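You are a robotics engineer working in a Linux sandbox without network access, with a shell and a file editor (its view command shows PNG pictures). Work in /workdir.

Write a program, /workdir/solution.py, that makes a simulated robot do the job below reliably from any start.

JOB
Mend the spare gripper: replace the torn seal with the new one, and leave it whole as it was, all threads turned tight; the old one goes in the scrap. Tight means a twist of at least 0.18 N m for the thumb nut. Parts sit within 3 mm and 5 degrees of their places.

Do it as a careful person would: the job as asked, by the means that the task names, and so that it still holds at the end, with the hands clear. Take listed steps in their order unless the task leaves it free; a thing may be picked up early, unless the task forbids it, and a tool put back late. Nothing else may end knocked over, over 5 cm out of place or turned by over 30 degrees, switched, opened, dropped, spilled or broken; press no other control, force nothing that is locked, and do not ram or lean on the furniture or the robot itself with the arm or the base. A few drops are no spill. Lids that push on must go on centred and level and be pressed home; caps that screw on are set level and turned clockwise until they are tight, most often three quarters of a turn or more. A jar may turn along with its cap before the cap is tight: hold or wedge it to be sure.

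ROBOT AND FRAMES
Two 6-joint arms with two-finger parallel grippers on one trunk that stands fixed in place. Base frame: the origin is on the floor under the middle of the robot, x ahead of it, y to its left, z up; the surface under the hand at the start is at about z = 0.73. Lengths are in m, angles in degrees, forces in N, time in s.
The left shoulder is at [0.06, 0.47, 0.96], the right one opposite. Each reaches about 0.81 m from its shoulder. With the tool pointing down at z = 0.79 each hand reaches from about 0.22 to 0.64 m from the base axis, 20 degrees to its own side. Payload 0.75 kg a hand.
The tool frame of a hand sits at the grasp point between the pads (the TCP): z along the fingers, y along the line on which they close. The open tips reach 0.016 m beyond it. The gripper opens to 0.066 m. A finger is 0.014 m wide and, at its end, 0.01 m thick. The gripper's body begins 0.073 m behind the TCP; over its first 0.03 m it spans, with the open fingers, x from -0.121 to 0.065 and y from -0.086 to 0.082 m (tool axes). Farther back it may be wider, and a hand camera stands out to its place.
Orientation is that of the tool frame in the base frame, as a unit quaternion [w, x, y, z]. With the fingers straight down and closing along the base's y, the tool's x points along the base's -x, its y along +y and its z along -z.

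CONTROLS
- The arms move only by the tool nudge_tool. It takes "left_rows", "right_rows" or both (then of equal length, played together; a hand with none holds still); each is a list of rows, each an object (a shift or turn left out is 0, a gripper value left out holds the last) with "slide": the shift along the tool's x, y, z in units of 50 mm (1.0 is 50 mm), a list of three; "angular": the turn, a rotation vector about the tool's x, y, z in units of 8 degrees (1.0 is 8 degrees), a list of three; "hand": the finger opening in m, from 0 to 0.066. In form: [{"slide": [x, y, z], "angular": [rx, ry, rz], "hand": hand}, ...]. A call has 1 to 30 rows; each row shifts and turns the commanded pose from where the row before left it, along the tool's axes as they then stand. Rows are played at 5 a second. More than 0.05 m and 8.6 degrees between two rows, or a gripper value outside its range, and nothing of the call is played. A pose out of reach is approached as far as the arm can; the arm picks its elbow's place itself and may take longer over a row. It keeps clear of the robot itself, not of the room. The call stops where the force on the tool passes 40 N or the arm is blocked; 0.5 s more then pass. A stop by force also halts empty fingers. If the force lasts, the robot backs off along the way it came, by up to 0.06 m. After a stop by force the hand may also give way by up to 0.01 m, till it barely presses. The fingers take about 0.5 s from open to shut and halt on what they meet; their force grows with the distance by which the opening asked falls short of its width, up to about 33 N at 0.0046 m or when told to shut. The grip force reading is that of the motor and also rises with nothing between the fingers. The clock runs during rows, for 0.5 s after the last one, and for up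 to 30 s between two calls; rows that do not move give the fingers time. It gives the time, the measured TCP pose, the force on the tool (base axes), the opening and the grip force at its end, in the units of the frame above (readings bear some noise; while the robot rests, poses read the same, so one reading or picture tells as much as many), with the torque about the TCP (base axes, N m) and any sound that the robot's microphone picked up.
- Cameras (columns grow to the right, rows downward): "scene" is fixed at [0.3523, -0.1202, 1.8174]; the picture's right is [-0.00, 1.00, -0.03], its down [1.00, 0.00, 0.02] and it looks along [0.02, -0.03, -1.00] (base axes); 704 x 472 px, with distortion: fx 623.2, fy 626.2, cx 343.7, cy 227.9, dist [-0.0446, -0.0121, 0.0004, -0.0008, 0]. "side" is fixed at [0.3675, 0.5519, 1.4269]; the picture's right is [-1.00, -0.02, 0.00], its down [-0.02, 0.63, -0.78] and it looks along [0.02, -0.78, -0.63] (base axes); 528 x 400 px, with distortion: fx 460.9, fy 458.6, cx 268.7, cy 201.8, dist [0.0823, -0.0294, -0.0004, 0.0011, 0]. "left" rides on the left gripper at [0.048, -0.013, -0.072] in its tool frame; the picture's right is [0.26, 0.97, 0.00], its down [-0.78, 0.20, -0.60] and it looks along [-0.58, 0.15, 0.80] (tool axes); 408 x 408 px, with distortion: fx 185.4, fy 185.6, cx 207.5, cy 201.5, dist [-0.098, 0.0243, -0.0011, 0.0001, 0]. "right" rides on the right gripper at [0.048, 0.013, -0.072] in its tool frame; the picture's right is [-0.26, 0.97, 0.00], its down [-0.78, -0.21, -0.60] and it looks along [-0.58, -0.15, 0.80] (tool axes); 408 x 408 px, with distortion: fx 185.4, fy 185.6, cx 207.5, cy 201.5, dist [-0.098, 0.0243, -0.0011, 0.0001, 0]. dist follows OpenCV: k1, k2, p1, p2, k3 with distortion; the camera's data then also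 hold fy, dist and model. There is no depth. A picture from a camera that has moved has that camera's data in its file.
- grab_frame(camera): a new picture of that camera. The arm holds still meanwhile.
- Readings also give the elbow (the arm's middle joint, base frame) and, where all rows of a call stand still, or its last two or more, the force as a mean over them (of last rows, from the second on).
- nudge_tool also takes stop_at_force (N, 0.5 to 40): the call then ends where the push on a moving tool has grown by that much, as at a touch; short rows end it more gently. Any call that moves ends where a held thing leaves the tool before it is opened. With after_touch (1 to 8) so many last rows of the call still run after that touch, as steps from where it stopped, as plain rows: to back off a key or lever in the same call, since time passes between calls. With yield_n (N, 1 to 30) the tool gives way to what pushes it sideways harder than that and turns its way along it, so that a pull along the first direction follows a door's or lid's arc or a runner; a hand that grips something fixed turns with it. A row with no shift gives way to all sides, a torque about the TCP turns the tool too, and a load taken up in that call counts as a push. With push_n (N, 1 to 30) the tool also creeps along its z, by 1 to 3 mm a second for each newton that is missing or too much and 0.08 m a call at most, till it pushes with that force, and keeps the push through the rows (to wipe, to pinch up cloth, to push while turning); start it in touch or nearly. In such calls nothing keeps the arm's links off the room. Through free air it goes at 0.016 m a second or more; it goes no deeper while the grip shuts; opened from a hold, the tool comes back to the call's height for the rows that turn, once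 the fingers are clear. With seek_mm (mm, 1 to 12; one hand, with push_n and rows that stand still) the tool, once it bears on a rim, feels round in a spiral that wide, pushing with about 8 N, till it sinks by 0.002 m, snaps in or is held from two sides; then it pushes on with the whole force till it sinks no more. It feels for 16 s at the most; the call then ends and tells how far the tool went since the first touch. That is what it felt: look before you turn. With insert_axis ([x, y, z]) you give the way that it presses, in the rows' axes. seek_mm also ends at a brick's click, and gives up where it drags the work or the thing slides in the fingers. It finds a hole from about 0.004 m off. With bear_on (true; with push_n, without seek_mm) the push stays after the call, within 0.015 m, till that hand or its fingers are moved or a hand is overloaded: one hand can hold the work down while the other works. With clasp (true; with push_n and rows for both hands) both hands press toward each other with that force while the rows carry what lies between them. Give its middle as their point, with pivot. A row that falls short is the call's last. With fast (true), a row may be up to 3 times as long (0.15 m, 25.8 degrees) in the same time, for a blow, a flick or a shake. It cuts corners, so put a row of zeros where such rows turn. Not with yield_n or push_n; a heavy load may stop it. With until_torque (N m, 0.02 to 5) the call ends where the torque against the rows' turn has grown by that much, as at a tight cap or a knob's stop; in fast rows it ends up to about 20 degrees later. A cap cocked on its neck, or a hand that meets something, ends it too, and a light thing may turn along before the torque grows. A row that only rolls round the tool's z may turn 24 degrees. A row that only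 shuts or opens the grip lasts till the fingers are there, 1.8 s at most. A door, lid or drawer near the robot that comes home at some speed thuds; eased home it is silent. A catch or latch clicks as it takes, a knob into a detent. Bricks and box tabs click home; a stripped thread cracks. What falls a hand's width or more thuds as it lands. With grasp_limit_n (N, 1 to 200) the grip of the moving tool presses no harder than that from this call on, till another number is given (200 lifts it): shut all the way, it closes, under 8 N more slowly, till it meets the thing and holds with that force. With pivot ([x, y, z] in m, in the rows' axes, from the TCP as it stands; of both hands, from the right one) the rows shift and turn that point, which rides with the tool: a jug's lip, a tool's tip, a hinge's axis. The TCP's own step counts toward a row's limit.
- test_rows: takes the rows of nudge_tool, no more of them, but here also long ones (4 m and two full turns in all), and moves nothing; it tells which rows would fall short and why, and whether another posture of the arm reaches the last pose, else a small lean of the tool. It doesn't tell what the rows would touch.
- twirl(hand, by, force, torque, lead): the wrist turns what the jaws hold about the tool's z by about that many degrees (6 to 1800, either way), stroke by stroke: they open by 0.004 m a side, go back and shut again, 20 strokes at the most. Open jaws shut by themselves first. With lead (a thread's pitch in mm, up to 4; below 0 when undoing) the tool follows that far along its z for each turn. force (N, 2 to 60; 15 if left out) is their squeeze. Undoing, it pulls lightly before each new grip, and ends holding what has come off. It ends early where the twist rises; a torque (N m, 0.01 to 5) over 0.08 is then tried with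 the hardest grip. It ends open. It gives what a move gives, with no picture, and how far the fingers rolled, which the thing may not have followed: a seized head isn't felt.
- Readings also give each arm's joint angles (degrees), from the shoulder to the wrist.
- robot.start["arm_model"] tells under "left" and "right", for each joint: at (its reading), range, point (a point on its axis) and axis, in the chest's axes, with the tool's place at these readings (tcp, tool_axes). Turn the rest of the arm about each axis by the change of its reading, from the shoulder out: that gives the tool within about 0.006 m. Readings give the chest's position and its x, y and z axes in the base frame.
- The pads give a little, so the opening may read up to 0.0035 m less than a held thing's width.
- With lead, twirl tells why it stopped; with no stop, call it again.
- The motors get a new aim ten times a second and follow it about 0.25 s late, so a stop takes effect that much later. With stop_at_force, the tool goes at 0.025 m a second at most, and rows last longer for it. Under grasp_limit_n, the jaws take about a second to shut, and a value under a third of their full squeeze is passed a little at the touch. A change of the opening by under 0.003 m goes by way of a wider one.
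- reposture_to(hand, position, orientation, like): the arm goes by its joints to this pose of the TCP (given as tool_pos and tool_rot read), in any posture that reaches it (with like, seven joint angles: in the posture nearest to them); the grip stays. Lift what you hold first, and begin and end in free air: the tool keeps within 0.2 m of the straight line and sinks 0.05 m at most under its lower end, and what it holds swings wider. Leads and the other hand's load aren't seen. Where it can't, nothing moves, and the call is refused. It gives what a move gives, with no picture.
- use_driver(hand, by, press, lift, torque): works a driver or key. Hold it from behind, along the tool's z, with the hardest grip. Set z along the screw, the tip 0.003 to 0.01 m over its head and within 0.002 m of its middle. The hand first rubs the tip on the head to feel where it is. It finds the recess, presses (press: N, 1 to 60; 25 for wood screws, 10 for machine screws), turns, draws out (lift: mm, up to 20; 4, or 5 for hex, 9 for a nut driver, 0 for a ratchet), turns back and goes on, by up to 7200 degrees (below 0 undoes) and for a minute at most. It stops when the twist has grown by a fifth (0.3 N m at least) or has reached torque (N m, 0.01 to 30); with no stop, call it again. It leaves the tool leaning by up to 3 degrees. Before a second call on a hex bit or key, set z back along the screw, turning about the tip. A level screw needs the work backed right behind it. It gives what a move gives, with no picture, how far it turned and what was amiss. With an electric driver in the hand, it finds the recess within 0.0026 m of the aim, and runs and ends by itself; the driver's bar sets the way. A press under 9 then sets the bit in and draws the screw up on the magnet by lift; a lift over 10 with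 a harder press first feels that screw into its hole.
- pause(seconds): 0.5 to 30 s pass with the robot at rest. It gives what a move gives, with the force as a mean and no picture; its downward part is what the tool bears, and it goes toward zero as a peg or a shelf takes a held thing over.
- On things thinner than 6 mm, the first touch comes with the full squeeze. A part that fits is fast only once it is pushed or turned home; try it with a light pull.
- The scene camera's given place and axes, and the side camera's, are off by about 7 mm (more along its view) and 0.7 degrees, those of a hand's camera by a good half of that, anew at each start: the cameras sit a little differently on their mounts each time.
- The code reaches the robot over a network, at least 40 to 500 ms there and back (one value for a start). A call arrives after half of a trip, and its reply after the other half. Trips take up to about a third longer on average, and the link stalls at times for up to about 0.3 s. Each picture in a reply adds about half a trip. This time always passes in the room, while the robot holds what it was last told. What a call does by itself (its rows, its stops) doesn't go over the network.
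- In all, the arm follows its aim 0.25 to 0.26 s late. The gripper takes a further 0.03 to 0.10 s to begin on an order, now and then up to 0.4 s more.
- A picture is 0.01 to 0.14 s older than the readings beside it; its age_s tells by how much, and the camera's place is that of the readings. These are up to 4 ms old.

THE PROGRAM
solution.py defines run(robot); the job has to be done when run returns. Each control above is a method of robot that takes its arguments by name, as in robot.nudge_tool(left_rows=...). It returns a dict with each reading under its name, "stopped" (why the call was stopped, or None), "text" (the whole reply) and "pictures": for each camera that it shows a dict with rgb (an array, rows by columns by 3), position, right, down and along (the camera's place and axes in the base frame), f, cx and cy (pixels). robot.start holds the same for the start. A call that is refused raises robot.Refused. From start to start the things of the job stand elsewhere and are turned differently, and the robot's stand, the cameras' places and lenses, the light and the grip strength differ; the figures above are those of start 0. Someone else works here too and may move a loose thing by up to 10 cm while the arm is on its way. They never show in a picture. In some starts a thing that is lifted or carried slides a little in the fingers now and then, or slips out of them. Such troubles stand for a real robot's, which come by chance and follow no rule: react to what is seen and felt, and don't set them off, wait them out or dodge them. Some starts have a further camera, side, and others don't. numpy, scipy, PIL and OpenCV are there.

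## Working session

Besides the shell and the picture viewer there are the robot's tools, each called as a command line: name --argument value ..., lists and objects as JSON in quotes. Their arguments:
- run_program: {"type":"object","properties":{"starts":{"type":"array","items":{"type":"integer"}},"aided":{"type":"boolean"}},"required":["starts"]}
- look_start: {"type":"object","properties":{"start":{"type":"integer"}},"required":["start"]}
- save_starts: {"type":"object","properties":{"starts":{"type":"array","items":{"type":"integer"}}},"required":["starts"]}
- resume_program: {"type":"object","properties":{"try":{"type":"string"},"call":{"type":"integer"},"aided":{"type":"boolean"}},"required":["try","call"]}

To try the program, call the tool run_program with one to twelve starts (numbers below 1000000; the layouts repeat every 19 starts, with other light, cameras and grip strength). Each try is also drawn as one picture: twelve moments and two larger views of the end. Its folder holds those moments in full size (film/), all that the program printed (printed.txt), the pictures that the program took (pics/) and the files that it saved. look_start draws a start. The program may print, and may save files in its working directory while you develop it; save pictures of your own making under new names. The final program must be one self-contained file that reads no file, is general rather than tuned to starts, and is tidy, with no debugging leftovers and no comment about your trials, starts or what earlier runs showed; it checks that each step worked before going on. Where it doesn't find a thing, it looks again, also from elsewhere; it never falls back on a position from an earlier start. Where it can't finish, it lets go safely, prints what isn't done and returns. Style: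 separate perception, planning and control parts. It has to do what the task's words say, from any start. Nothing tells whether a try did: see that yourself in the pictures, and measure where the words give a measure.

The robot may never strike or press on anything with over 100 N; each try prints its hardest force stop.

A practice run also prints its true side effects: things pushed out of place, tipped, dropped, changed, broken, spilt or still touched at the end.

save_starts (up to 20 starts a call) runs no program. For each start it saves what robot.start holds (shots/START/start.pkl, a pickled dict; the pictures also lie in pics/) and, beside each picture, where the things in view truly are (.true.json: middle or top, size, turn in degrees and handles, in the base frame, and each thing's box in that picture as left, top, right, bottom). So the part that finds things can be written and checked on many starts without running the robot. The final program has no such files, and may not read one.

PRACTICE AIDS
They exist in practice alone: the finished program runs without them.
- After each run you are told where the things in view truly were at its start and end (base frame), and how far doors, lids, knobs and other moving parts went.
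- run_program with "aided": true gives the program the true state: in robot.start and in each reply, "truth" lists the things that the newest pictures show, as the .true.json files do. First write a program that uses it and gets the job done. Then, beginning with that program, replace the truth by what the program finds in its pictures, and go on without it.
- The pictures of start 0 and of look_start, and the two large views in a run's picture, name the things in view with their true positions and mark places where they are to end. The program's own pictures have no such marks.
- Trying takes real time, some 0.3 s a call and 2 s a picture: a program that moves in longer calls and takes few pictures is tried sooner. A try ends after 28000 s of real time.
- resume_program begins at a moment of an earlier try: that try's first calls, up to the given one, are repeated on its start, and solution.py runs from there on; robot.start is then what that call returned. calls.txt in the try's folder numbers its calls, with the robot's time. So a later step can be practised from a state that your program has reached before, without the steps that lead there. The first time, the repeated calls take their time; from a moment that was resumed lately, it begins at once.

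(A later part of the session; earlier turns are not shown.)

```bash
cd /workdir && cat src/f_planning.py
```

```text
# ----------------------------------------------------------------------------
# Planning: grasps, places and routes that keep clear of everything
# ----------------------------------------------------------------------------

SIDE = 0.62                                              # the arms keep within this far of the robot's middle
PLATFORM = box(0.2, 0.8, 0, 0.885, (-0.007, 0))
BOUNDS = [PLATFORM, *(box(1, 0.2, 0, 2, (0, side * (SIDE + 0.2))) for side in (1, -1))]
WRIST = np.concatenate([
    lattice(mm(*range(-45, 41, 12)), mm(*range(-88, 89, 11)), mm(-69)),
    lattice(mm(*range(-125, -45, 11)), mm(*range(-30, 31, 12)), mm(-69)),
    lattice(mm(46, 58, 70), mm(*range(-30, 31, 12)), mm(-62)),
    lattice(mm(-125, 70), mm(-30, -10, 10, 30), mm(-85, -105, -125)),
    lattice(mm(-45, -15, 15, 40), mm(-88, 88), mm(-85, -105)),
    lattice(mm(-45, 0, 45), mm(-45, 0, 45), mm(-140, -170, -200, -230))])


@lru_cache(64)
def hand_points(opening):
    """Points all over the hand, in the tool's frame."""
    jaws = []
    for z in np.arange(16, -70, -7):
        low, high, thick = (np.interp(-z, [-16, 15, 33, 60], values)
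                            for values in ([-7, -13, -19, -28], [8, 14.5, 18, 22], [10, 15, 24, 36]))
        across = opening / 2 + np.linspace(0, thick, 3) * MM
        jaws.append(lattice(np.linspace(low, high, 3) * MM, np.r_[across, -across], [z * MM]))
    return np.concatenate([*jaws, WRIST])


def thing_points(kind):
    """Points all over the box round a thing, in its own frame."""
    low, high = kind.hull.min(0), kind.hull.max(0)
    return lattice(*(np.linspace(a, b, 2 + int((b - a) / (11 * MM))) for a, b in zip(low, high)))


def loaded_points(arm, opening):
    """Points all over a hand and what it holds, in the tool's frame."""
    load = [apply(arm.held.T, thing_points(arm.held.thing.kind))] if arm.held else []
    return np.concatenate([hand_points(opening), *load])


class Terrain:
    """How high everything on the bench reaches over each cell of the map, with a margin all round."""

    def __init__(self, bench, without=None, margin=3.5 * MM):
        self.level = bench.level
        low, raised = np.zeros((2, *MAP_SHAPE), np.float32)
        if bench.tray.loose is not None:
            paint(low, map_pixels(apply(bench.where(bench.tray), TRAY_BOTTOM)), TRAY_FLOOR, 0)
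        for corners in sorted([*BOUNDS, *bench.solids(without)], key=lambda corners: corners[:, 2].max()):
            paint(raised if corners[:, 2].min() > self.level + BODY_UNDER - MM else low, map_pixels(corners),
                  corners[:, 2].max() - self.level + 0.75 * margin, margin)
        self.floor, self.roof = np.maximum(bench.strange, low), BODY_UNDER - margin
        self.height = np.maximum(self.floor, raised)
        self.empty, self.airy = (cv2.distanceTransform(np.uint8(free), cv2.DIST_L2, 5) * CELL
                                 for free in (bench.bare & (self.height == 0), self.height < 70 * MM))

    def clearance(self, T, points):
        points = apply(T, points)
        return (points[:, 2] - self.level - self.height[cells(points)]).min()

    def room(self, T, points):
        """Like clearance, but the points may also lie under the spare gripper's body."""
        points = apply(T, points)
        z, where = points[:, 2] - self.level, cells(points)
        return np.maximum(z - self.height[where], np.minimum(z - self.floor[where], self.roof - z)).min()

    def grounded(self, kind, T):
        """The pose let down or raised on to the table or the tray's floor, if it is near that."""
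        floor = self.level + min(self.floor[cells(apply(T, kind.middle))], TRAY_FLOOR)
        height = apply(T, kind.hull)[:, 2].min() - floor
        return shift(z=-height) @ T if height < 5 * MM else T


class Grasp:
    """A pose of the tool in a thing's frame. It may be taken `spare` less deep; `ready` ones suit the seat."""

    def __init__(self, centre, closing, approach, lean, depth, spare, width, cost, ready):
        approach = rot(np.array(closing) * lean * DEG) @ approach
        self.T = pose(centre + (depth - TIP_REACH) * approach, np.c_[np.cross(closing, approach), closing, approach])
        self.spare, self.width, self.cost, self.ready = spare, width, cost, ready
        self.opening, self.release = min(OPEN, width + 20 * MM), min(OPEN, width + 10 * MM)


DOWN = (0, 0, -1)
LEANS = (0, 12, 20, 28, 35, 42, 50, 58, 66, 78, 90, 102, 114, 122, 130, 138, 145, 152, 166, 180)


def lean_cost(lean):
    """Askew grasps cost more, and most of all those that cannot stand a thing upright or tip an upturned one over."""
    return 0.08 * (lean > 0) + 0.001 * min(lean, 50) + 0.15 * (50 < lean < 130 or lean > 145)


def slab_grasps(kind):
    width, thick = np.ptp(kind.hull, axis=0)[[0, 2]]
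    return [Grasp(mm(0, along, 0), (side, 0, 0), DOWN, lean, depth, depth + thick - 5 * MM, width,
                  0.004 * abs(along) + 0.005 * abs(lean) - 8 * depth, abs(along) <= 20 and abs(lean) <= 20)
            for along in (0, 10, -10, 20, -20, 35, -35, 50, -50, 64, -64) for lean in range(-50, 51, 10)
            for depth in (mm(3.5) if kind is PLATE else mm(3.5, 9)) for side in (1, -1)]


def nut_grasps():
    """By the rim or, on one that lies on its side, by the two faces."""
    rim = [Grasp(mm(0, 0, 10), (side, 0, 0), DOWN, -side * lean, 9.5 * MM, 7 * MM, 24.5 * MM, lean_cost(lean), lean == 0)
           for lean in LEANS for side in (1, -1) if lean or side > 0]
    return rim + [Grasp(mm(0, 0, 8), (0, 0, side), (0, -1, 0), 0, 8 * MM, 6 * MM, NUT_HIGH, 0.45, False)
                  for side in (1, -1)]


def finger_grasps():
    """By the blade or the socket, across the finger's width or its thickness."""
    grasps = []
    for side in (1, -1):
        wide, thin = (side, 0, 0), (0, side, 0)
        for lean in [way * lean for lean in LEANS for way in (1, -1) if lean or way > 0]:
            best = mm(0, -3, 42), wide, 8, 19.5, 0.25 * (side > 0 and lean == 0), lean == 0
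            for centre, closing, depth, width, cost, ready in (
                    best, (mm(0, -6, 62), wide, 6, 19.5, 0.3, False), (mm(0, -4, 44), thin, 5, 16, 0.4, False),
                    (mm(0, 0, 18), wide, 5, 25.5, 0.3, False), (mm(0, 0, 18), thin, 5, 24, 0.3, False)):
                grasps.append(Grasp(centre, closing, DOWN, lean, depth * MM, 6.5 * MM, width * MM,
                                    cost + lean_cost(abs(lean)), ready))
    return grasps


GRASPS = {kind: sorted(grasps, key=lambda grasp: grasp.cost) for kind, grasps in [
    (NUT, nut_grasps()), (FINGER, finger_grasps()),
    *((kind, slab_grasps(kind)) for kind in (PLATE, NEW_SEAL, TORN_SEAL))]}


class Hold:
    """How a hand holds a thing, or is going to: T is the thing's pose in the tool's frame."""

    def __init__(self, thing, grasp, T):
        self.thing, self.grasp, self.T = thing, grasp, T


class Plan:
    """Which arm takes the thing from its place with the tool where, and at which pose it lets it go."""

    def __init__(self, arm, hold, place, tool, goal, cost):
        self.arm, self.hold, self.place, self.tool, self.goal, self.cost = arm, hold, place, tool, goal, cost
        self.final = False


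def backed(T, distance):
    return T @ shift(z=-distance)


def hover_height(hold):
    """How far back from a grasp the finger tips are clear of the thing."""
    return min(TIP_REACH - apply(hold.T, hold.thing.kind.hull)[:, 2].min() + 30 * MM, 70 * MM)


def strain(arm, T):
    """A cost for how near a pose comes to the arm's limits; infinite beyond them."""
    room = arm.linkage.room(arm.linkage.angles(T) - arm.calibration.offsets(arm.side))
    return np.inf if room < 3 * DEG else 0.12 * max(0.0, 1 - room / (20 * DEG))


def forearm_clear(arm, T, terrain):
    elbow, wrist = arm.linkage.chain(arm.linkage.angles(T))[1][2:4]
    girth = mm(0, 0, -45) + lattice(mm(-35, 0, 35), mm(-35, 0, 35), [0])
    return terrain.clearance(np.eye(4), (np.linspace(elbow, wrist, 14)[:, None] + girth).reshape(-1, 3)) > 0


def roll_of(arm, T):
    return arm.linkage.angles(T)[5]


def points_down(T):
    """Whether a pose of the tool is steep enough to work with."""
    return T[2, 2] < -np.cos(56 * DEG) and abs(T[2, 1]) < np.sin(40 * DEG)


def grasps_for(kind, rest):
    """The grasps with which a thing can be laid down in that rest."""
    return [grasp for grasp in GRASPS[kind] if points_down(rest @ grasp.T)]


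def ready_grasps(kind, bound=np.inf):
    return [grasp for grasp in GRASPS[kind] if grasp.ready and grasp.cost <= bound]


def feasible_grasps(arm, thing, place, terrain, grasps):
    """Those of the grasps that this arm can make on a thing at this place, as (cost, tool pose, hold)."""
    for grasp in grasps:
        for alike in thing.kind.alike if thing.kind is NUT else [np.eye(4)]:
            T = place @ alike @ grasp.T
            if not points_down(T):
                continue
            points = hand_points(grasp.opening)
            short = max(0.0, 0.5 * MM - terrain.room(T, points)) / -T[2, 2]
            if short > grasp.spare:
                continue
            cost = grasp.cost + max(strain(arm, T), strain(arm, backed(T, 45 * MM)))
            if cost == np.inf:
                continue
            T = backed(T, short)
            hold = Hold(thing, grasp, inv(T) @ place @ alike)
            if (all(terrain.room(backed(T, back), points) > 0 for back in mm(0, 15, 30)) and
                    terrain.clearance(backed(T, hover_height(hold)), points) > 0 and forearm_clear(arm, T, terrain)):
                repeats = sum(np.linalg.norm(gap(T, other)[3:]) < 25 * DEG for other in thing.tried)
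                yield cost + 16 * short + 0.15 * repeats, T, hold


def best_goal(arm, hold, start, goals, terrain, bound=np.inf):
    """The cheapest of the goals (cost, pose) at which the hand can let the thing go, and its cost."""
    best, back, roll = None, inv(hold.T), roll_of(arm, start)
    points = hand_points(hold.grasp.release)
    for cost, goal in goals:
        T = goal @ back
        if cost >= bound:
            break
        if not points_down(T):
            continue
        cost += strain(arm, T) + 0.04 * abs(roll_of(arm, T) - roll)
        if cost < bound and strain(arm, backed(T, 45 * MM)) < np.inf:
            short = max(0.0, -terrain.clearance(T, points))
            T, cost = shift(z=short) @ T, cost + 6 * short + 60 * max(short - 4.5 * MM, 0)
            if (short < 9 * MM and cost < bound and terrain.clearance(backed(T, 30 * MM), points) > 0 and
                    forearm_clear(arm, T, terrain)):
                best, bound = shift(z=short) @ goal, cost
    return best, bound


def plan_transfer(arm, thing, place, goals, terrain, grasps):
    """The cheapest pair of a grasp and a goal, or None."""
    plan = None
    for cost, T, hold in feasible_grasps(arm, thing, place, terrain, grasps) if goals else ():
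        bound = plan.cost if plan else np.inf
        if hold.grasp.cost + goals[0][0] + 0.05 >= bound:
            break
        cost += 0.02 * abs(roll_of(arm, T) - arm.q[5])
        goal, rest = best_goal(arm, hold, T, goals, terrain, bound - cost)
        if goal is not None and cost + rest < bound:
            plan = Plan(arm, hold, place, T, goal, cost + rest)
    return plan


def seat_goals(bench, thing):
    return [(0.0, bench.stand @ bench.seat_of(thing) @ alike) for alike in thing.kind.alike]


def tray_goals(bench):
    """Poses for a seal in the tray: flat in its middle if the hand has room there."""
    goals = [(0.01 * abs(x) + 0.003 * abs(y) + 0.02 * abs(tilt),
              bench.where(bench.tray) @ shift(x * MM, y * MM, TRAY_FLOOR) @ TORN_SEAL.resting((0, tilt)) @ alike)
             for x in (0, 5, -5) for y in (0, 14, -14) for tilt in (0, 8, -8, 16, -16, 24, -24)
             for alike in TORN_SEAL.alike]
    return sorted(goals, key=lambda goal: goal[0])


def distance_to_lane(points, start, end):
    lane = end - start
    part = np.clip(np.sum((points - start) * lane, -1) / (np.sum(lane * lane, -1) + 1e-9), 0, 1)
    return np.linalg.norm(points - start - part[..., None] * lane, axis=-1)


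def spot_costs(bench, thing, spots, near):
    """Spots cost more the longer the ways to and from them are, and the more they are in other things' ways."""
    kind, home = thing.kind, bench.stand[:2, 3]
    out = np.linalg.norm(spots - home, axis=1)
    cost = (0.5 if kind.slab else 0.25) * (out + np.linalg.norm(spots - near[:2], axis=1)) + np.maximum(out - 0.33, 0)
    for other in bench.things:
        for place in (None if other.seated else bench.where(other), other.spot) if other is not thing else ():
            if place is not None:
                there, sizes = place[:2, 3], np.minimum([kind.radius, other.kind.radius], 0.06)
                tall = (kind is FINGER) != (other.kind is FINGER)
                away = np.minimum(distance_to_lane(spots, home, there), distance_to_lane(there, home, spots))
                cost += (2 if tall else 0.5) * np.maximum(sizes.max() + 35 * MM - away, 0)
                cost += 6 * np.maximum(sizes.sum() + (80 if tall and (kind.slab or other.kind.slab) else 45) * MM - np.linalg.norm(spots - there, axis=1), 0)
    return cost


def table_goals(bench, thing, worker, arm, terrain, rest, near):
    """Poses on the bare table that the arm reaches, and from which the worker can take the thing on."""
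    kind, roomy = thing.kind, Terrain(bench, thing, 10 * MM)
    onward = ready_grasps(kind, 0.04) if rest[2, 2] > 0.9 else grasps_for(kind, kind.rests[int(rest[2, 2] < -0.9)])
    spots = lattice(*(np.arange(low, high, 0.01) for low, high in zip(MAP_LOW, MAP_HIGH)), [bench.level])
    reach = np.max([np.linalg.norm((spots - each.linkage.shoulder)[:, :2], axis=1) for each in (worker, arm)], 0)
    usable = (terrain.empty[cells(spots)] > (35 if kind.slab else 25) * MM) & (reach < 0.6)
    spots, reach = spots[usable], reach[usable]
    costs = spot_costs(bench, thing, spots[:, :2], near) + np.maximum(reach - 0.48, 0) + 6 * np.maximum(reach - 0.54, 0)
    costs += 3 * np.maximum(55 * MM - terrain.empty[cells(spots)], 0) + 3 * np.maximum(0.115 - terrain.airy[cells(spots)], 0)
    turns = [turn(z=yaw * DEG) @ rest for yaw in range(0, 360, 15 if kind.slab else 30)]
    footprints = np.array([apply(T, thing_points(kind)) for T in turns])
    goals, tried = [], np.zeros((0, 3))
    for k in np.argsort(costs):
        if sum(cost < costs[k] + 0.1 for cost, _ in goals) > 90 or len(tried) > 120:
            break
        if np.all(np.linalg.norm(tried - spots[k], axis=1) > 19 * MM):
            tried = np.r_[tried, spots[k:k + 1]]
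            for j in np.flatnonzero(terrain.empty[cells(spots[k] + footprints)].min(1) > 12 * MM):
                goal = shift(*spots[k]) @ turns[j]
                again = (extra + cost for ground, extra in ((roomy, 0), (terrain, 0.3))
                         for cost, _, _ in feasible_grasps(worker, thing, goal, ground, onward) if cost < 0.45)
                goals += [(costs[k] + cost, goal) for cost in islice(again, 1)]
    return sorted(goals, key=lambda goal: goal[0])


def plan_move(bench, arms, thing, destination):
    """The next move toward the destination: straight there, or else to the table for a better grasp."""
    worker, kind, terrain = arms[0], thing.kind, Terrain(bench, thing)
    place = bench.where(thing) if thing.seated else terrain.grounded(kind, bench.where(thing))
    if destination != "table":
        goals, grasps = ((seat_goals(bench, thing), ready_grasps(kind)) if destination == "seat" else
                         (tray_goals(bench), GRASPS[kind]))
        plan = plan_transfer(worker, thing, place, goals, terrain, grasps)
        if plan:
            plan.final = True
            return plan
    for rest in kind.rests:
        grasps, plans = grasps_for(kind, rest), []
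        for arm in arms:
            if any(feasible_grasps(arm, thing, place, terrain, grasps)):
                goals = table_goals(bench, thing, worker, arm, terrain, rest, place[:3, 3])
                plans.append(plan_transfer(arm, thing, place, goals, terrain, grasps))
        if any(plans):
            return min(filter(None, plans), key=lambda plan: plan.cost)
    return None


def reserve_spots(bench, worker, helper):
    """Keeps the nearest room for the cover plate, and room where the new seal can change hands."""
    for thing, arm in ((bench.seal, helper), (bench.plate, worker)):
        near, terrain = bench.where(thing)[:3, 3], Terrain(bench, thing)
        goals = table_goals(bench, thing, worker, arm, terrain, thing.kind.rests[0], near)
        thing.spot = goals[0][1] if goals else None


def way_out(arm, bench):
    """The shortest level shift that brings a held thing out from under the spare gripper's body, or None."""
    points = apply(inv(bench.stand) @ arm.tool @ arm.held.T, thing_points(arm.held.thing.kind))
    points = points[points[:, 2] < BODY_TOP - 10 * MM]
    if not len(points):
        return None
    outward = np.arctan2(*points.mean(0)[1::-1])
    terrain, hand = Terrain(bench), hand_points(arm.width)
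    for distance in np.arange(0, 0.1, 3 * MM):
        for angle in outward + np.array([0, 20, -20, 40, -40, 60, -60]) * DEG:
            away = distance * rot((0, 0, angle))[:, 0]
            if np.all(np.abs(points + away)[:, :2] < PLATE.hull.max(0)[:2] + 9 * MM, 1).any():
                continue
            move = shift(*bench.stand[:3, :3] @ away)
            if not distance or terrain.clearance(shift(z=6 * MM) @ move @ arm.tool, hand) > -3 * MM:
                return move if distance else None
    return None


def inward(points):
    """The shift along y that brings the points well within the sides of the work space."""
    limit = SIDE - 8 * MM
    return max(-limit - points[:, 1].min(), 0) + min(limit - points[:, 1].max(), 0)


def route(arm, goal, terrain, points, margin):
    """Poses that lead to the goal as low as they can, drawn taut over whatever is in the way."""
    track = [arm.tool, *trace(arm.tool, goal, arm.angles_for, 12 * MM)]
    aside = [0, *(inward(apply(T, points)) for T in track[1:-1]), 0]
    track = [shift(y=y) @ T for y, T in zip(aside, track)]
    heights = [min(T[2, 3] + max(0.0, margin - terrain.clearance(T, points)),
                   max(track[0][2, 3], goal[2, 3], terrain.level + 0.27 - (points @ T[2, :3]).min())) for T in track]
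    poses, here = [], 0
    while True:
        poses.append(shift(z=heights[here] - track[here][2, 3]) @ track[here])
        if here == len(track) - 1:
            return poses
        ahead = 1 + np.flatnonzero([*aside[here + 1:-1], 1])[0]
        slopes = (np.array(heights[here + 1:][:ahead]) - heights[here]) / np.arange(1, ahead + 1)
        here += 1 + np.flatnonzero(slopes > slopes.max() - 0.1 * MM)[-1]


def viewpoint(arm, target, height, terrain, yaw=0.0):
    """A pose from which the hand's camera has a point in sight: over it, or as near as the arm gets. Or None."""
    outward = unit(target[:2] - arm.linkage.shoulder[:2])
    facing, points = np.arctan2(outward[1], outward[0]), loaded_points(arm, OPEN)
    for back in np.arange(0, 0.26, 0.03):
        T = upright((*(target[:2] - back * outward), terrain.level + height), yaw + facing * min(back / 0.09, 1)) @ FLIP
        T = shift(z=np.clip(30 * MM - terrain.clearance(T, points), 0, max(0.33 - height, 0))) @ T
        if strain(arm, T) < 0.06 and terrain.clearance(T, points) > 20 * MM:
            return T
    return None


def home_of(arm):
    return upright((0.3, 0.75 * arm.linkage.shoulder[1], TABLE + 0.32)) @ FLIP
```

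```bash
cd /workdir && cat src/d_world.py src/d_zeyes.py
```

```text
# ----------------------------------------------------------------------------
# Perception: what lies where on the bench
# ----------------------------------------------------------------------------

CELL = TopView.CELL
MAP_LOW, MAP_HIGH = np.array([0.1, -0.8]), np.array([0.8, 0.8])
MAP_SHAPE = tuple(np.ceil((MAP_HIGH - MAP_LOW) / CELL - 1e-6).astype(int))


def cells(points):
    """Rows and columns of the bench's map under the points."""
    index = np.round((points[..., :2] - MAP_LOW) / CELL).astype(int)
    return np.clip(index[..., 0], 0, MAP_SHAPE[0] - 1), np.clip(index[..., 1], 0, MAP_SHAPE[1] - 1)


def map_pixels(points):
    return ((points[:, :2] - MAP_LOW) / CELL)[:, ::-1]


def paint(image, pixels, value, margin):
    """Fills the hull of the pixels, grown by the margin."""
    angles = np.arange(8) * np.pi / 4
    grown = np.clip(pixels, -3000, 3000)[:, None] + margin / CELL * np.c_[np.cos(angles), np.sin(angles)]
    cv2.fillConvexPoly(image, cv2.convexHull(np.round(16 * grown.reshape(-1, 2)).astype(np.int32)), value, shift=4)


def covers(corners, point):
    """Whether a convex piece, seen from above, covers a point."""
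    return cv2.pointPolygonTest(cv2.convexHull(np.float32(corners[:, :2])), tuple(point[:2]), False) >= 0


class Thing:
    """A loose thing or a part of the spare gripper. `loose` is its pose in the spare gripper's frame, if it is
    known to lie off its seat."""

    def __init__(self, name, kind, seat=None, seated=False):
        self.name, self.kind, self.seat = name, kind, seat
        self.seated = self.fast = seated
        self.turned = NUT_THREAD * (kind is NUT)
        self.loose = self.last_seen = self.spot = None
        self.tried = []


class Bench:
    """The spare gripper, the loose things and the bare table between them."""

    def __init__(self, calibration):
        self.calibration = calibration
        ends = (1, -1)
        self.fingers = [Thing("finger", FINGER, upright((0, end * POST_Y, PLATE_TOP + MM), (end < 0) * np.pi), True)
                        for end in ends]
        self.nuts = [Thing("thumb nut", NUT, shift(0, end * STUD_Y, PLATE_TOP), True) for end in ends]
        self.plate = Thing("cover plate", PLATE, shift(z=BODY_TOP + SEAL_THICK), True)
        self.torn = Thing("torn seal", TORN_SEAL, shift(z=BODY_TOP), True)
        self.seal = Thing("new seal", NEW_SEAL, shift(z=BODY_TOP))
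        self.tray = Thing("scrap tray", TRAY)
        self.things = [*self.fingers, *self.nuts, self.plate, self.torn, self.seal, self.tray]
        self.block = None
        self.seen, self.plain, self.bare, self.inland = np.zeros((4, *MAP_SHAPE), bool)
        self.strange = np.zeros(MAP_SHAPE, np.float32)

    @property
    def stand(self):
        return self.calibration.stand()

    @property
    def level(self):
        return self.stand[2, 3]

    def seat_of(self, thing):
        """Where a part sits on the spare gripper; a nut that is not screwed down sits on the stud's tip."""
        return shift(z=NUT_TRAVEL * (thing.kind is NUT and not thing.fast)) @ thing.seat

    def where(self, thing):
        """A thing's pose in the base frame, or None if it is not known."""
        T = self.seat_of(thing) if thing.seated else thing.loose
        return None if T is None else self.stand @ T

    def note(self, thing, T):
        """Takes in where a thing was seen."""
        thing.seated = thing.seat is not None and self.sits(thing, T)
        T = shift(z=self.level - T[2, 3]) @ T if thing is self.tray else T
        thing.loose, thing.last_seen = None if thing.seated else inv(self.stand) @ T, T[:3, 3]
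        thing.fast &= thing.seated
        if thing is self.seal and tilt_of(T) < 3 * DEG and abs(T[2, 3] - self.level - BLOCK_HIGH) < 6 * MM:
            self.block = upright((*thing.loose[:2, 3], 0), yaw_of(thing.loose))

    def lose(self, thing, near):
        thing.seated = thing.fast = False
        thing.loose, thing.last_seen, thing.turned = None, near, 0.0

    def sits(self, thing, T):
        """Whether a part at this pose is on its seat."""
        off, kind = inv(self.stand @ self.seat_of(thing)) @ T, thing.kind
        miss = min(np.linalg.norm(apply(off @ alike, kind.hull) - kind.hull, axis=1).max() for alike in kind.alike)
        return miss < (5 if kind.slab else 8) * MM

    def ground(self, point, without):
        """The level of whatever lies next under a point."""
        tray = [] if self.tray.loose is None else [apply(self.where(self.tray), TRAY_BOTTOM)]
        return max([self.level] + [corners[:, 2].max() for corners in self.solids(without) + tray
                                   if corners[:, 2].max() < point[2] and covers(corners, point)])

    def height_of(self, thing):
        """How far a thing's lowest point is over the table."""
        return apply(self.where(thing), thing.kind.hull)[:, 2].min() - self.level

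    def in_tray(self, thing):
        """The share of a thing's corners that lie within the tray's walls."""
        corners = apply(inv(self.where(self.tray)) @ self.where(thing), thing.kind.hull)
        return np.mean(np.all(np.abs(corners[:, :2]) < TRAY.hull.max(0)[:2] + 2 * MM, 1))

    def assembly(self, without=None):
        """The shape of the spare gripper as it is now."""
        shape = Shape().include(STAND)
        for thing in self.things:
            if thing.seated and thing is not without:
                shape.include(thing.kind.shape, self.seat_of(thing))
        return shape.done()

    def solids(self, without=None):
        """The corners, in the base frame, of each convex piece of what is known to stand on the table."""
        placed = [(self.stand, STAND.corners), (None if self.block is None else self.stand @ self.block, BLOCK)]
        placed += [(self.where(thing), thing.kind.body) for thing in self.things if thing is not without]
        return [apply(T, corners) for T, body in placed if T is not None for corners in body]

    def outlines(self):
        return [*self.solids(), apply(self.where(self.tray), TRAY.hull)]

    def add_view(self, top):
        """Notes where a picture shows the bare table, and where it shows something that is not known."""
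        light, colour = top.lab[..., 0], np.hypot(top.lab[..., 1], top.lab[..., 2])
        steep = np.sqrt(np.sum(top.dx ** 2 + top.dy ** 2, 2))
        near = top.valid & (top.grain < 4.5 * MM)
        known = np.zeros(MAP_SHAPE, np.uint8)
        for corners in self.outlines():
            paint(known, top.project(apply(inv(top.camera), corners)), 1, 12 * MM)
        robot = cv2.dilate(cv2.morphologyEx(np.uint8(light < 36), cv2.MORPH_OPEN, disc(3)), disc(5))
        plain = cv2.erode(np.uint8(near & (light > 40) & (colour < 9) & (steep < 1.6)), disc(2))
        _, labels, stats, _ = cv2.connectedComponentsWithStats(cv2.morphologyEx(plain, cv2.MORPH_OPEN, disc(7)))
        wide = stats[:, cv2.CC_STAT_AREA] * CELL ** 2 > 0.09 ** 2
        self.plain |= cv2.dilate(np.uint8(wide[labels] & (labels > 0)), disc(2)) > 0
        self.seen |= cv2.erode(np.uint8(near), disc(3)).astype(bool) & (known == 0) & (robot == 0)
        labels = cv2.connectedComponents(np.uint8(self.plain | (known > 0)))[1]
        self.bare |= self.plain & (labels == np.bincount(labels[self.plain], minlength=1).argmax())

    def chart(self, tops):
        """Maps the table. Right beside the known things it is taken to be bare, though they hide or shade it."""
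        for top in tops:
            self.add_view(top)
        self.strange = self.strange_heights()
        inland, beside = np.zeros((2, *MAP_SHAPE), np.uint8)
        if self.bare.any():
            paint(inland, np.argwhere(self.bare)[::7, ::-1], 1, 0)
        for corners in self.outlines():
            paint(beside, map_pixels(corners), 1, 35 * MM)
        self.inland = cv2.erode(inland, disc(15 * MM / CELL)) > 0
        self.bare |= self.inland & (beside > 0) & (self.strange == 0)

    def shun(self, point):
        """Nothing is to be put down near this point any more."""
        near = np.zeros(MAP_SHAPE, np.uint8)
        paint(near, map_pixels(point[None]), 1, 20 * MM)
        self.bare &= near == 0

    def strange_heights(self):
        """Heights for whatever else covers the table, taken to rise steeply from where the bare table ends."""
        strange = cv2.morphologyEx(np.uint8(self.seen & ~self.bare), cv2.MORPH_OPEN, disc(8))
        strange = cv2.morphologyEx(strange, cv2.MORPH_CLOSE, disc(25)) & ~self.bare
        depth = cv2.distanceTransform(cv2.dilate(strange, disc(3)), cv2.DIST_L2, 5)
        large = cv2.morphologyEx(strange, cv2.MORPH_OPEN, np.ones((35, 35), np.uint8))
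        run = np.cumsum(large, 0, np.float32)
        behind = run - np.maximum.accumulate(np.where(large, 0, run), 0)
        return np.minimum(2.2 * CELL * np.maximum(depth, behind), 0.28)


# ----------------------------------------------------------------------------
# Perception: reading the hands' pictures
# ----------------------------------------------------------------------------

class View:
    """A hand camera's picture, with the arm's angles and the jaws that stand in its way."""

    def __init__(self, arm, data):
        self.arm, self.picture = arm, Picture(data)
        self.q = arm.linkage.angles(self.picture.reported @ inv(arm.given_mount))
        self.jaws = jaws_shape(arm.width)

    @property
    def camera(self):
        return self.arm.calibration.true_tool(self.arm.side, self.q) @ self.arm.mount

    def top(self, level, low=MAP_LOW, high=MAP_HIGH):
        return TopView(self.picture, self.camera, level, low, high)

    def hand(self, with_load=True):
        """What of the hand and its load is in the way, for fit_shape."""
        tool, held = inv(self.arm.mount), self.arm.held
        return [(self.jaws, tool, 1.5 * MM)] + ([(held.thing.kind.shape, tool @ held.T, 2 * MM)] if held and with_load else [])


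def refit(picture, shape, T, covariance, blockers, rounds=2):
    """Fits a shape in rounds of shrinking doubt."""
    fit = None
    for k in range(rounds):
        fit = fit_shape(picture, shape, T, covariance / 3 ** k, blockers)
        if fit is None:
            return None
        T = fit.T
    return fit


def about(point, covariance):
    """A pose covariance whose turns are about a point."""
    return adjoint(shift(*point)) @ covariance @ adjoint(shift(*point)).T


def fit_mount(arm, views):
    """Where the hand's camera truly sits, from the outline of the jaws in its pictures."""
    given = inv(arm.given_mount)
    covariance = adjoint(arm.given_mount) @ spread((3, 3, 6), 0.3) @ adjoint(arm.given_mount).T
    twists = []
    for view in views:
        rough = [fit_shape(view.picture, view.jaws, shift(*offset) @ given, covariance / 2)
                 for offset in lattice(mm(-3.5, 3.5), mm(-3.5, 3.5), mm(-14, -7, 0, 7, 14))]
        fit = max((polish(view.picture, view.jaws, fit.T, given, np.linalg.inv(covariance), ()) for fit in rough),
                  key=lambda fit: fit.score)
        if fit.match > 0.8:
            twists.append(gap(given, fit.T))
    return inv(given @ step(np.mean(twists, 0))) if twists else arm.given_mount


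def tiles_round(centre, radius, level, half=40 * MM):
    steps = np.arange(-np.ceil(radius / half / 2 - 0.5), radius / half / 2 + 0.5) * 2 * half
    return [((centre[0] + x, centre[1] + y, level), half) for x in steps for y in steps
            if np.hypot(x, y) < radius + half and MAP_LOW[0] + 0.05 < centre[0] + x < MAP_HIGH[0]]


def coloured_tiles(top, tiles, colour, height, reach):
    """The tiles near which the picture has the colour, for something that high over them."""
    pixels = np.argwhere(colour(top.lab) & top.valid)[::3, ::-1]
    kept = []
    for centre, half in tiles:
        middle = apply(inv(top.camera), np.add(centre, (0, 0, height)))
        size = (half + reach) * top.K[0, 0] / max(middle[2], 0.02)
        if np.sum(np.abs(pixels - top.project(middle)).max(1) < size) > 6:
            kept.append((centre, half))
    return kept


def distinct(poses, middle, count):
    """The first few poses that differ from each other."""
    kept = []
    for T in poses:
        if len(kept) < count and all(np.linalg.norm(apply(T, middle) - apply(other, middle)) > 12 * MM or
                                     np.abs(np.abs(np.diag(T.T @ other)[:3]) - 1).max() > 0.05 or
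                                     T[:3, 2] @ other[:3, 2] < 0 for other in kept):
            kept.append(T)
    return kept


class Eyes:
    """Keeps the bench and the arms' calibration up to date from the hands' pictures."""

    GOOD, FEWEST = 0.6, 18

    def __init__(self, bench):
        self.bench, self.calibration = bench, bench.calibration
        self.found_stand = False

    def sight_stand(self, view, without=None):
        """Takes the spare gripper as a landmark, if the picture shows it well."""
        arm, shape = view.arm, self.bench.assembly(without)
        if not arm.sightings:
            fit = self.sweep_for_stand(view, shape)
        else:
            T, covariance = self.calibration.expect(arm.side, view.q, arm.mount)
            fit = refit(view.picture, shape, T, covariance, view.hand(), 1 + (arm.sightings < 4))
        if fit is None or fit.match < self.GOOD or fit.count < (70 if arm.sightings else 200):
            return False
        if not self.found_stand:
            T = view.camera @ fit.T
            self.calibration.place_stand(upright((*T[:2, 3], TABLE), yaw_of(T)))
            self.found_stand = True
        self.calibration.update(arm.side, view.q, arm.mount, fit)
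        arm.sightings += 1
        return True

    def sweep_for_stand(self, view, shape):
        if self.found_stand:
            tiles = tiles_round(self.bench.stand[:2, 3], 0.08, TABLE)
            yaws = yaw_of(self.bench.stand) + np.arange(-12, 13, 6) * DEG
        else:
            tiles, yaws = tiles_round(view.camera[:2, 3], 0.36, TABLE), np.arange(-90, 90, 6) * DEG
        top = view.top(TABLE)
        tiles = coloured_tiles(top, tiles, is_brass if self.bench.nuts[0].seated else is_pale, PLATE_TOP, STUD_Y)
        poses = sweep(top, shape, [turn(z=yaw) for yaw in yaws], tiles, 3 * MM)
        covariance = about((0, 0, PLATE_TOP), spread((7, 7, 12), 4))
        fits = [refit(view.picture, shape, inv(view.camera) @ T, covariance, view.hand())
                for T in distinct(poses, (0, 0, 0), 4)]
        return max(filter(None, fits), key=lambda fit: fit.score, default=None)

    def blockers(self, view, thing):
        stand = inv(view.camera) @ self.bench.stand
        others = [(other.kind.shape, stand @ other.loose, -1 * MM) for other in self.bench.things
                  if other is not thing and other.loose is not None and other.kind is not TRAY]
        return [*view.hand(), (self.bench.assembly(thing), stand, -1 * MM), *others]

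    def shows(self, view, thing):
        """Whether enough of a thing would be in sight to tell that it is where it is thought to be."""
        T = inv(view.camera) @ self.bench.where(thing)
        return Outline(view.picture, thing.kind.shape, T, self.blockers(view, thing)).weight.sum() > 1.2 * self.FEWEST

    def believable(self, view, kind, fit, blockers, fewest):
        """Whether enough of a thing's edges were found, and its colour lies between them."""
        if fit is None or fit.match < self.GOOD or fit.count < fewest:
            return False
        seen = apply(fit.T, kind.skin)
        seen = seen[view.picture.inside(view.picture.project(seen))]
        for shape, place, margin in blockers:
            seen = seen[~shape.hides(inv(place)[:3, 3], apply(inv(place), seen), margin)]
        return len(seen) > 1 and kind.colour(view.picture.sample(view.picture.lab, view.picture.project(seen))).mean() > 0.5

    def best_of(self, view, thing, poses, covariance, fewest):
        """The thing's pose, fitted from whichever of the poses the picture bears out best, or None."""
        blockers, kind = self.blockers(view, thing), thing.kind
        fits = [refit(view.picture, kind.shape, inv(view.camera) @ T, about(kind.middle, covariance), blockers)
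                for T in poses]
        twins = [self.bench.where(other) for other in self.bench.things if other.kind is kind and other is not thing]
        fits = [fit for fit in fits if self.believable(view, kind, fit, blockers, fewest) and not any(
            T is not None and np.linalg.norm(apply(view.camera @ fit.T, kind.middle) - apply(T, kind.middle)) < 18 * MM
            for T in twins)]
        if not fits:
            return None
        T = tidied(kind, view.camera @ max(fits, key=lambda fit: fit.score).T)
        return T if kind.slab else self.rested(view, thing, T)

    def rested(self, view, thing, T):
        """A small thing's bearing is seen better than its distance: moves it along the sight on to what it lies on."""
        bench, kind = self.bench, thing.kind
        sight, lowest = apply(T, kind.middle) - view.camera[:3, 3], apply(T, kind.hull)[:, 2].min()
        doubt = (25 if kind is NUT else 10) * MM

        def at(level):
            return shift(*sight * (level - lowest) / sight[2]) @ T if abs(level - lowest) < doubt else T

        moved = at((bench.stand @ bench.seat_of(thing))[2, 3])
        if bench.sits(thing, moved):
            return moved
        moved = T
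        for _ in range(2):
            moved = at(bench.ground((*apply(moved, kind.middle)[:2], lowest + doubt / 2), thing))
        return moved

    def locate(self, view, thing, doubt=4):
        """The pose of a thing that lies within a few millimetres of where it is thought to be, or None."""
        return self.best_of(view, thing, [self.bench.where(thing)], spread(doubt, (1.5, 1.5, doubt)), self.FEWEST)

    def verify(self, view, thing):
        """Notes where exactly a thing lies; false if the view shows that it is not about where it was."""
        if self.bench.height_of(thing) > BODY_UNDER:
            self.sight_stand(view)
        if thing.fast:
            return True
        T = self.locate(view, thing)
        if T is not None:
            self.bench.note(thing, T)
        elif self.shows(view, thing):
            self.bench.lose(thing, self.bench.where(thing)[:3, 3])
            return False
        return True

    def search(self, view, thing, centre, radius, leaning=False):
        """The pose of a thing that lies anywhere within the radius, on the table or on the spare gripper, or None."""
        bench, kind = self.bench, thing.kind
        reach = radius + 0.22
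        top = view.top(bench.level, np.maximum(centre[:2] - reach, MAP_LOW - 0.1), centre[:2] + reach)
        tiles = tiles_round(centre, radius, bench.level + (7 * MM if kind is NEW_SEAL else 0))
        if thing.last_seen is not None and kind is not TRAY:
            heights = [POST_TOP] if kind.slab else [PLATE_TOP]
            tiles += [(apply(bench.stand, (0, y, z)), 36 * MM) for y in (-40 * MM, 40 * MM) for z in heights]
        tiles = coloured_tiles(top, tiles, kind.colour, 10 * MM, 10 * MM)
        poses = [] if thing.seat is None else [bench.stand @ bench.seat_of(thing)]
        for rest in kind.rests + (kind.leans if leaning else []):
            poses += distinct(sweep(top, kind.shape, kind.turned(rest), tiles, 3 * MM), kind.middle,
                              4 if rest is kind.rests[0] else 2)
        return self.best_of(view, thing, poses, spread((4, 4, 7), 8 if leaning else (2, 2, 4)),
                            min(0.2 * len(kind.shape.point), 70))

    def check_hold(self, view):
        """Finds how the held thing sits between the jaws."""
        arm, hold = view.arm, view.arm.held
        kind = hold.thing.kind
        for covariance in (spread((1.5, 1.5, 3), 1.5), spread((4, 4, 6), 7)):
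            fit = refit(view.picture, kind.shape, inv(arm.mount) @ hold.T, covariance, view.hand(False), 1)
            if fit and fit.match > self.GOOD:
                T = arm.mount @ fit.T
                straight = kind is NUT and T[:3, 2] @ hold.T[:3, 2] > np.cos(5 * DEG)
                hold.T = pose(T[:3, 3], hold.T[:3, :3]) if straight else T
                return True
        return False


def tidied(kind, T):
    """The pose set upright if it nearly is; a nut is also turned about its own axis till its x is level."""
    R, axis = T[:3, :3], T[:3, 2]
    if kind is NUT:
        plumb = abs(axis[2]) > np.cos(8 * DEG)
        axis = np.array([0, 0, np.sign(axis[2])]) if plumb else axis
        across = np.array([1.0, 0, 0]) if plumb else unit(np.cross((0, 0, 1), axis))
        R = np.c_[across, np.cross(axis, across), axis]
    elif tilt_of(T) * kind.radius < 2.5 * MM or kind is TRAY:
        R = rot((0, 0, yaw_of(T)))
    return pose(apply(T, kind.middle) - R @ kind.middle, R)
```

```bash
cd /workdir && cat devlog.py && cat lg.sh && cat x_res.py && ls runs | tail -30
```

```text
import pickle as _pickle, os as _os, time as _time, traceback as _tb
np.set_printoptions(precision=2,suppress=True,linewidth=190)
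def fmt(t): return '[%s | %s]'%(' '.join('%.1f'%(x/MM) for x in t[:3]),' '.join('%.1f'%(x/DEG) for x in t[3:]))
def fp(T): return 'None' if T is None else '(%.1f %.1f %.1f yaw %.0f tilt %.0f)'%(T[0,3]/MM,T[1,3]/MM,(T[2,3]-TABLE)/MM,yaw_of(T)/DEG,tilt_of(T)/DEG)
def ft(T):
    l,y=lean_and_yaw(T);return '(%.1f %.1f %.1f yaw %.0f lean %.0f)'%(T[0,3]/MM,T[1,3]/MM,(T[2,3]-TABLE)/MM,y/DEG,np.linalg.norm(l)/DEG)
_KINDS=('PLATE','NEW_SEAL','TORN_SEAL','NUT','FINGER','TRAY')
def _dump(obj,path,robot):
    G=globals()
    class P(_pickle.Pickler):
        def persistent_id(p,o):
            if o is robot: return ('robot',)
            if isinstance(o,type) and G.get(o.__name__) is o and o.__module__==Logged.__module__: return ('cls',o.__name__)
            if isinstance(o,Kind): return ('cls',[k for k in _KINDS if G[k] is o][0])
    with open(path,'wb') as f: P(f).dump(obj)
def _load(path,robot):
    G=globals()
    class U(_pickle.Unpickler):
        def persistent_load(u,i): return robot if i[0]=='robot' else G[i[1]]
    return U(open(path,'rb')).load()
class Logged:
    def __init__(s, robot):
        s._r = robot; s.start = robot.start; s.Refused = robot.Refused; s.log = [("start", {}, s._strip(robot.start))]; s.calls=0; s.truth=robot.start.get('truth',[]); s.time=0; s.pics=0
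    @staticmethod
    def _strip(r):
        r = dict(r)
        r["pictures"] = {c: {k: v for k, v in p.items() if k != "rgb"} for c, p in (r.get("pictures") or {}).items()}
        return r
    def __getattr__(s, name):
        def call(**kw):
            s.calls+=1; r = getattr(s._r, name)(**kw); s.time=r.get('time',s.time)
            s.log.append((name, kw, s._strip(r)))
            if name=='grab_frame': s.truth=r.get('truth',[]); s.pics+=1; s.raw=r['pictures'][kw['camera']]
            if r.get('stopped') or r.get('heard'): say('  !',r.get('stopped'),r.get('heard'))
            return r
        return call
    def note(s, kind, **kw):
        s.log.append((kind, kw, {}))
    def save(s):
        _dump(s.log,"log.pkl",s)
    def checkpoint(s,name,obj):
        _dump((s.calls,obj),'ck_%s.pkl'%name,s); say('CHECKPOINT',name)
    def restore(s,path):
        s.calls,obj=_load(path,s)
        return obj
ROBOT=None
def say(*a):
    with open('dev.txt','a') as f: print('%4d %4.0f'%(ROBOT.calls,ROBOT.time) if ROBOT else '',*a,file=f)
def _after(cls,name,f):
    old=getattr(cls,name)
    def new(self,*a,**k):
        t=_time.process_time();n=ROBOT.calls if ROBOT else 0
        r=old(self,*a,**k);f(self,r,a,k,_time.process_time()-t,(ROBOT.calls if ROBOT else 0)-n);return r
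    setattr(cls,name,new)
def _before(cls,name,f):
    old=getattr(cls,name)
    def new(self,*a,**k): f(self,a,k);return old(self,*a,**k)
    setattr(cls,name,new)
_TRUE={'finger':'gripper finger','new seal':'seal','scrap tray':'scrap tray'}
def _true(thing,T):
    if not ROBOT or T is None: return ''
    c=apply(T,thing.kind.middle);ts=[t for t in ROBOT.truth if t['name']==_TRUE.get(thing.name,thing.name) and 'centre' in t]
    if not ts: return ''
    t=min(ts,key=lambda t:np.linalg.norm(c-t['centre']));return 'true-bel %s tilt %s'%((t['centre']-c)/MM,t.get('tilt'))
_last={}
_refit=refit
def refit(*a,**k):
    _last['fit']=f=_refit(*a,**k);_last.setdefault('all',[]).append(f);return f
def _fits():
    fs=[f for f in _last.pop('all',[]) if f]
    return ' '.join('m%.2f/n%.0f'%(f.match,f.count) for f in sorted(fs,key=lambda f:-f.score)[:3])
def _note(kind,view,**kw):
    if ROBOT: ROBOT.note(kind,pic=view.number,side=view.arm.side,q=view.q,mount=view.arm.mount,width=view.width_,camera=view.camera,**kw)
def _view(s,r,a,k,dt,n): s.number=ROBOT.pics if ROBOT else 0;s.width_=s.arm.width;s.raw=a[1]
_after(View,'__init__',_view)
_sight=Eyes.sight_stand
def sight_stand(s,view,*a,**k):
    before=inv(s.bench.stand)@view.camera@inv(view.arm.mount);t=_time.process_time();r=_sight(s,view,*a,**k);f=_last.get('fit')
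    seen=inv(f.T)@inv(view.arm.mount) if f else before
    say('  stand p%d'%view.number,view.arm.side,r,_fits(),'innov',fmt(np.r_[seen[:3,3]-before[:3,3],rotvec(seen[:3,:3]@before[:3,:3].T)]),'%.1fs'%(_time.process_time()-t))
    _note('stand',view,ok=r,fit=f,on={i:(t.seated,t.fast) for i,t in enumerate(s.bench.things)},stand=s.bench.stand,held=view.arm.held and (view.arm.held.thing.name,view.arm.held.T));return r
Eyes.sight_stand=sight_stand
def _loc(s,r,a,k,dt,n):
    say('  locate p%d'%a[0].number,a[1].name,fp(r),_fits(),fmt(gap(s.bench.where(a[1]),r)) if r is not None else 'expected '+fp(s.bench.where(a[1])),_true(a[1],r if r is not None else s.bench.where(a[1])))
    _note('locate',a[0],name=a[1].name,T=r,prior=s.bench.where(a[1]))
_after(Eyes,'locate',_loc)
def _search(s,r,a,k,dt,n):
    say('  search p%d'%a[0].number,a[1].name,a[4:],fp(r),_fits(),_true(a[1],r),'%.1fs'%dt);_note('search',a[0],name=a[1].name,T=r,centre=a[2],radius=a[3])
_after(Eyes,'search',_search)
_hold=Eyes.check_hold
def check_hold(s,view):
    h=view.arm.held;T=h.T;r=_hold(s,view);say('  hold p%d'%view.number,r,_fits(),fmt(gap(T,h.T)),_true(h.thing,view.arm.tool@h.T));_note('hold',view,name=h.thing.name,T=h.T,prior=T);return r
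Eyes.check_hold=check_hold
def _settle(s,r,a,k,dt,n):
    p=a[1] if len(a)>1 else np.zeros(3)
    if n or not r: say('  settle',r,n,'miss',fmt(np.r_[apply(s.tool,p)-apply(a[0],p),rotvec(s.tool[:3,:3]@a[0][:3,:3].T)]))
_after(Arm,'settle',_settle)
def _state(tag):
    def f(s,r,a,k,dt,n): say('  '+tag,'%.1f'%(a[0]/MM),'tool',ft(s.tool),'part',fp(s.tool@s.held.T) if s.held else '','F',s.force,'w %.1f'%(s.width/MM))
    return f
for _n in ('sink','stir','grip'): _after(Arm,_n,_state(_n))
_after(Arm,'roll',lambda s,r,a,k,dt,n:say('  roll %.0f'%(a[0]/DEG),'q5 %.0f'%(s.q[5]/DEG),'twist %.3f'%s.twist,ft(s.tool),'F',s.force,'w %.1f'%(s.width/MM)) if s.width<.03 else 0)
_after(Hands,'cross',lambda s,r,a,k,dt,n:say('  went',a[0].side,ft(a[0].tool),'miss',(a[0].tool[:3,3]-a[1][:3,3])/MM,'F',a[0].force))
_before(Hands,'let_go',lambda s,a,k:say('  let go',fp(a[0].tool@a[0].held.T),'F',a[0].force))
_before(Job,'bring',lambda s,a,k:(ROBOT.checkpoint('%02d'%(13-len(s.steps)),s),say('BRING',a[0].name,a[1])))
_plan_move=plan_move
def plan_move(*a):
    t=_time.process_time();p=_plan_move(*a)
    say(' plan',*((p.arm.side,'final' if p.final else '','cost %.2f'%p.cost,'from',fp(p.place),'tool',ft(p.tool),'to',fp(p.goal),'tool',ft(p.goal@inv(p.hold.T))) if p else ('NONE',)),'%.1fs'%(_time.process_time()-t));return p
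_run=run
_print=print
def print(*a,**k):
    if 'file' in k: return _print(*a,**k)
    _print(*a,**k);say('>>>',*a)
def main(robot): _run(robot)
def resume(robot,path):
    job=robot.restore(path)
    for arm in job.arms: arm.reply=robot.start
    Job.__init__=lambda s,robot:s.__dict__.update(job.__dict__)
    Job.survey=lambda s:0
    _run(robot)
def run(robot):
    global ROBOT
    ROBOT=robot=Logged(robot)
    try: main(robot)
    except Exception: print(_tb.format_exc())
    finally: robot.save();say('END',robot.pics,'pictures')
#!/bin/bash
# lg.sh run from_call to_call
grep -v "roll \|grip " runs/$1*/dev.txt | awk -v a=$2 -v b=$3 '$1>=a && $1<=b' | sed 's/^ *//; s/   */ /g' | cut -c1-${4:-170}
def main(robot):
    def tw(r): 
        R=reading_pose(r,'right');return '%.3f'%(-R[:3,2]@r['right_moment'])
    z={'slide':[0,0,0]}
    for k in range(4): say('still',tw(robot.nudge_tool(right_rows=[z])),tw(robot.nudge_tool(right_rows=[z]*6)))
    for k in range(30):
        r=robot.nudge_tool(right_rows=[{'angular':[0,0,.5]},z,z,z,z]);say('q5 %.1f'%r['right_joint angles'][6],tw(r),r['right_gripper_width'],r['right_wrist_force'])
    say(r['text'])
022_start11
022_start13
022_start14
022_start17
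022_start2
022_start3
022_start4
022_start5
022_start6
022_start9
023_start10
023_start12
023_start15
023_start16
023_start18
023_start21
023_start23
023_start32
023_start36
023_start7
023_start8
023_start9
024_start10
024_start12
024_start13
024_start16
024_start19
024_start24
024_start26
024_start37
```

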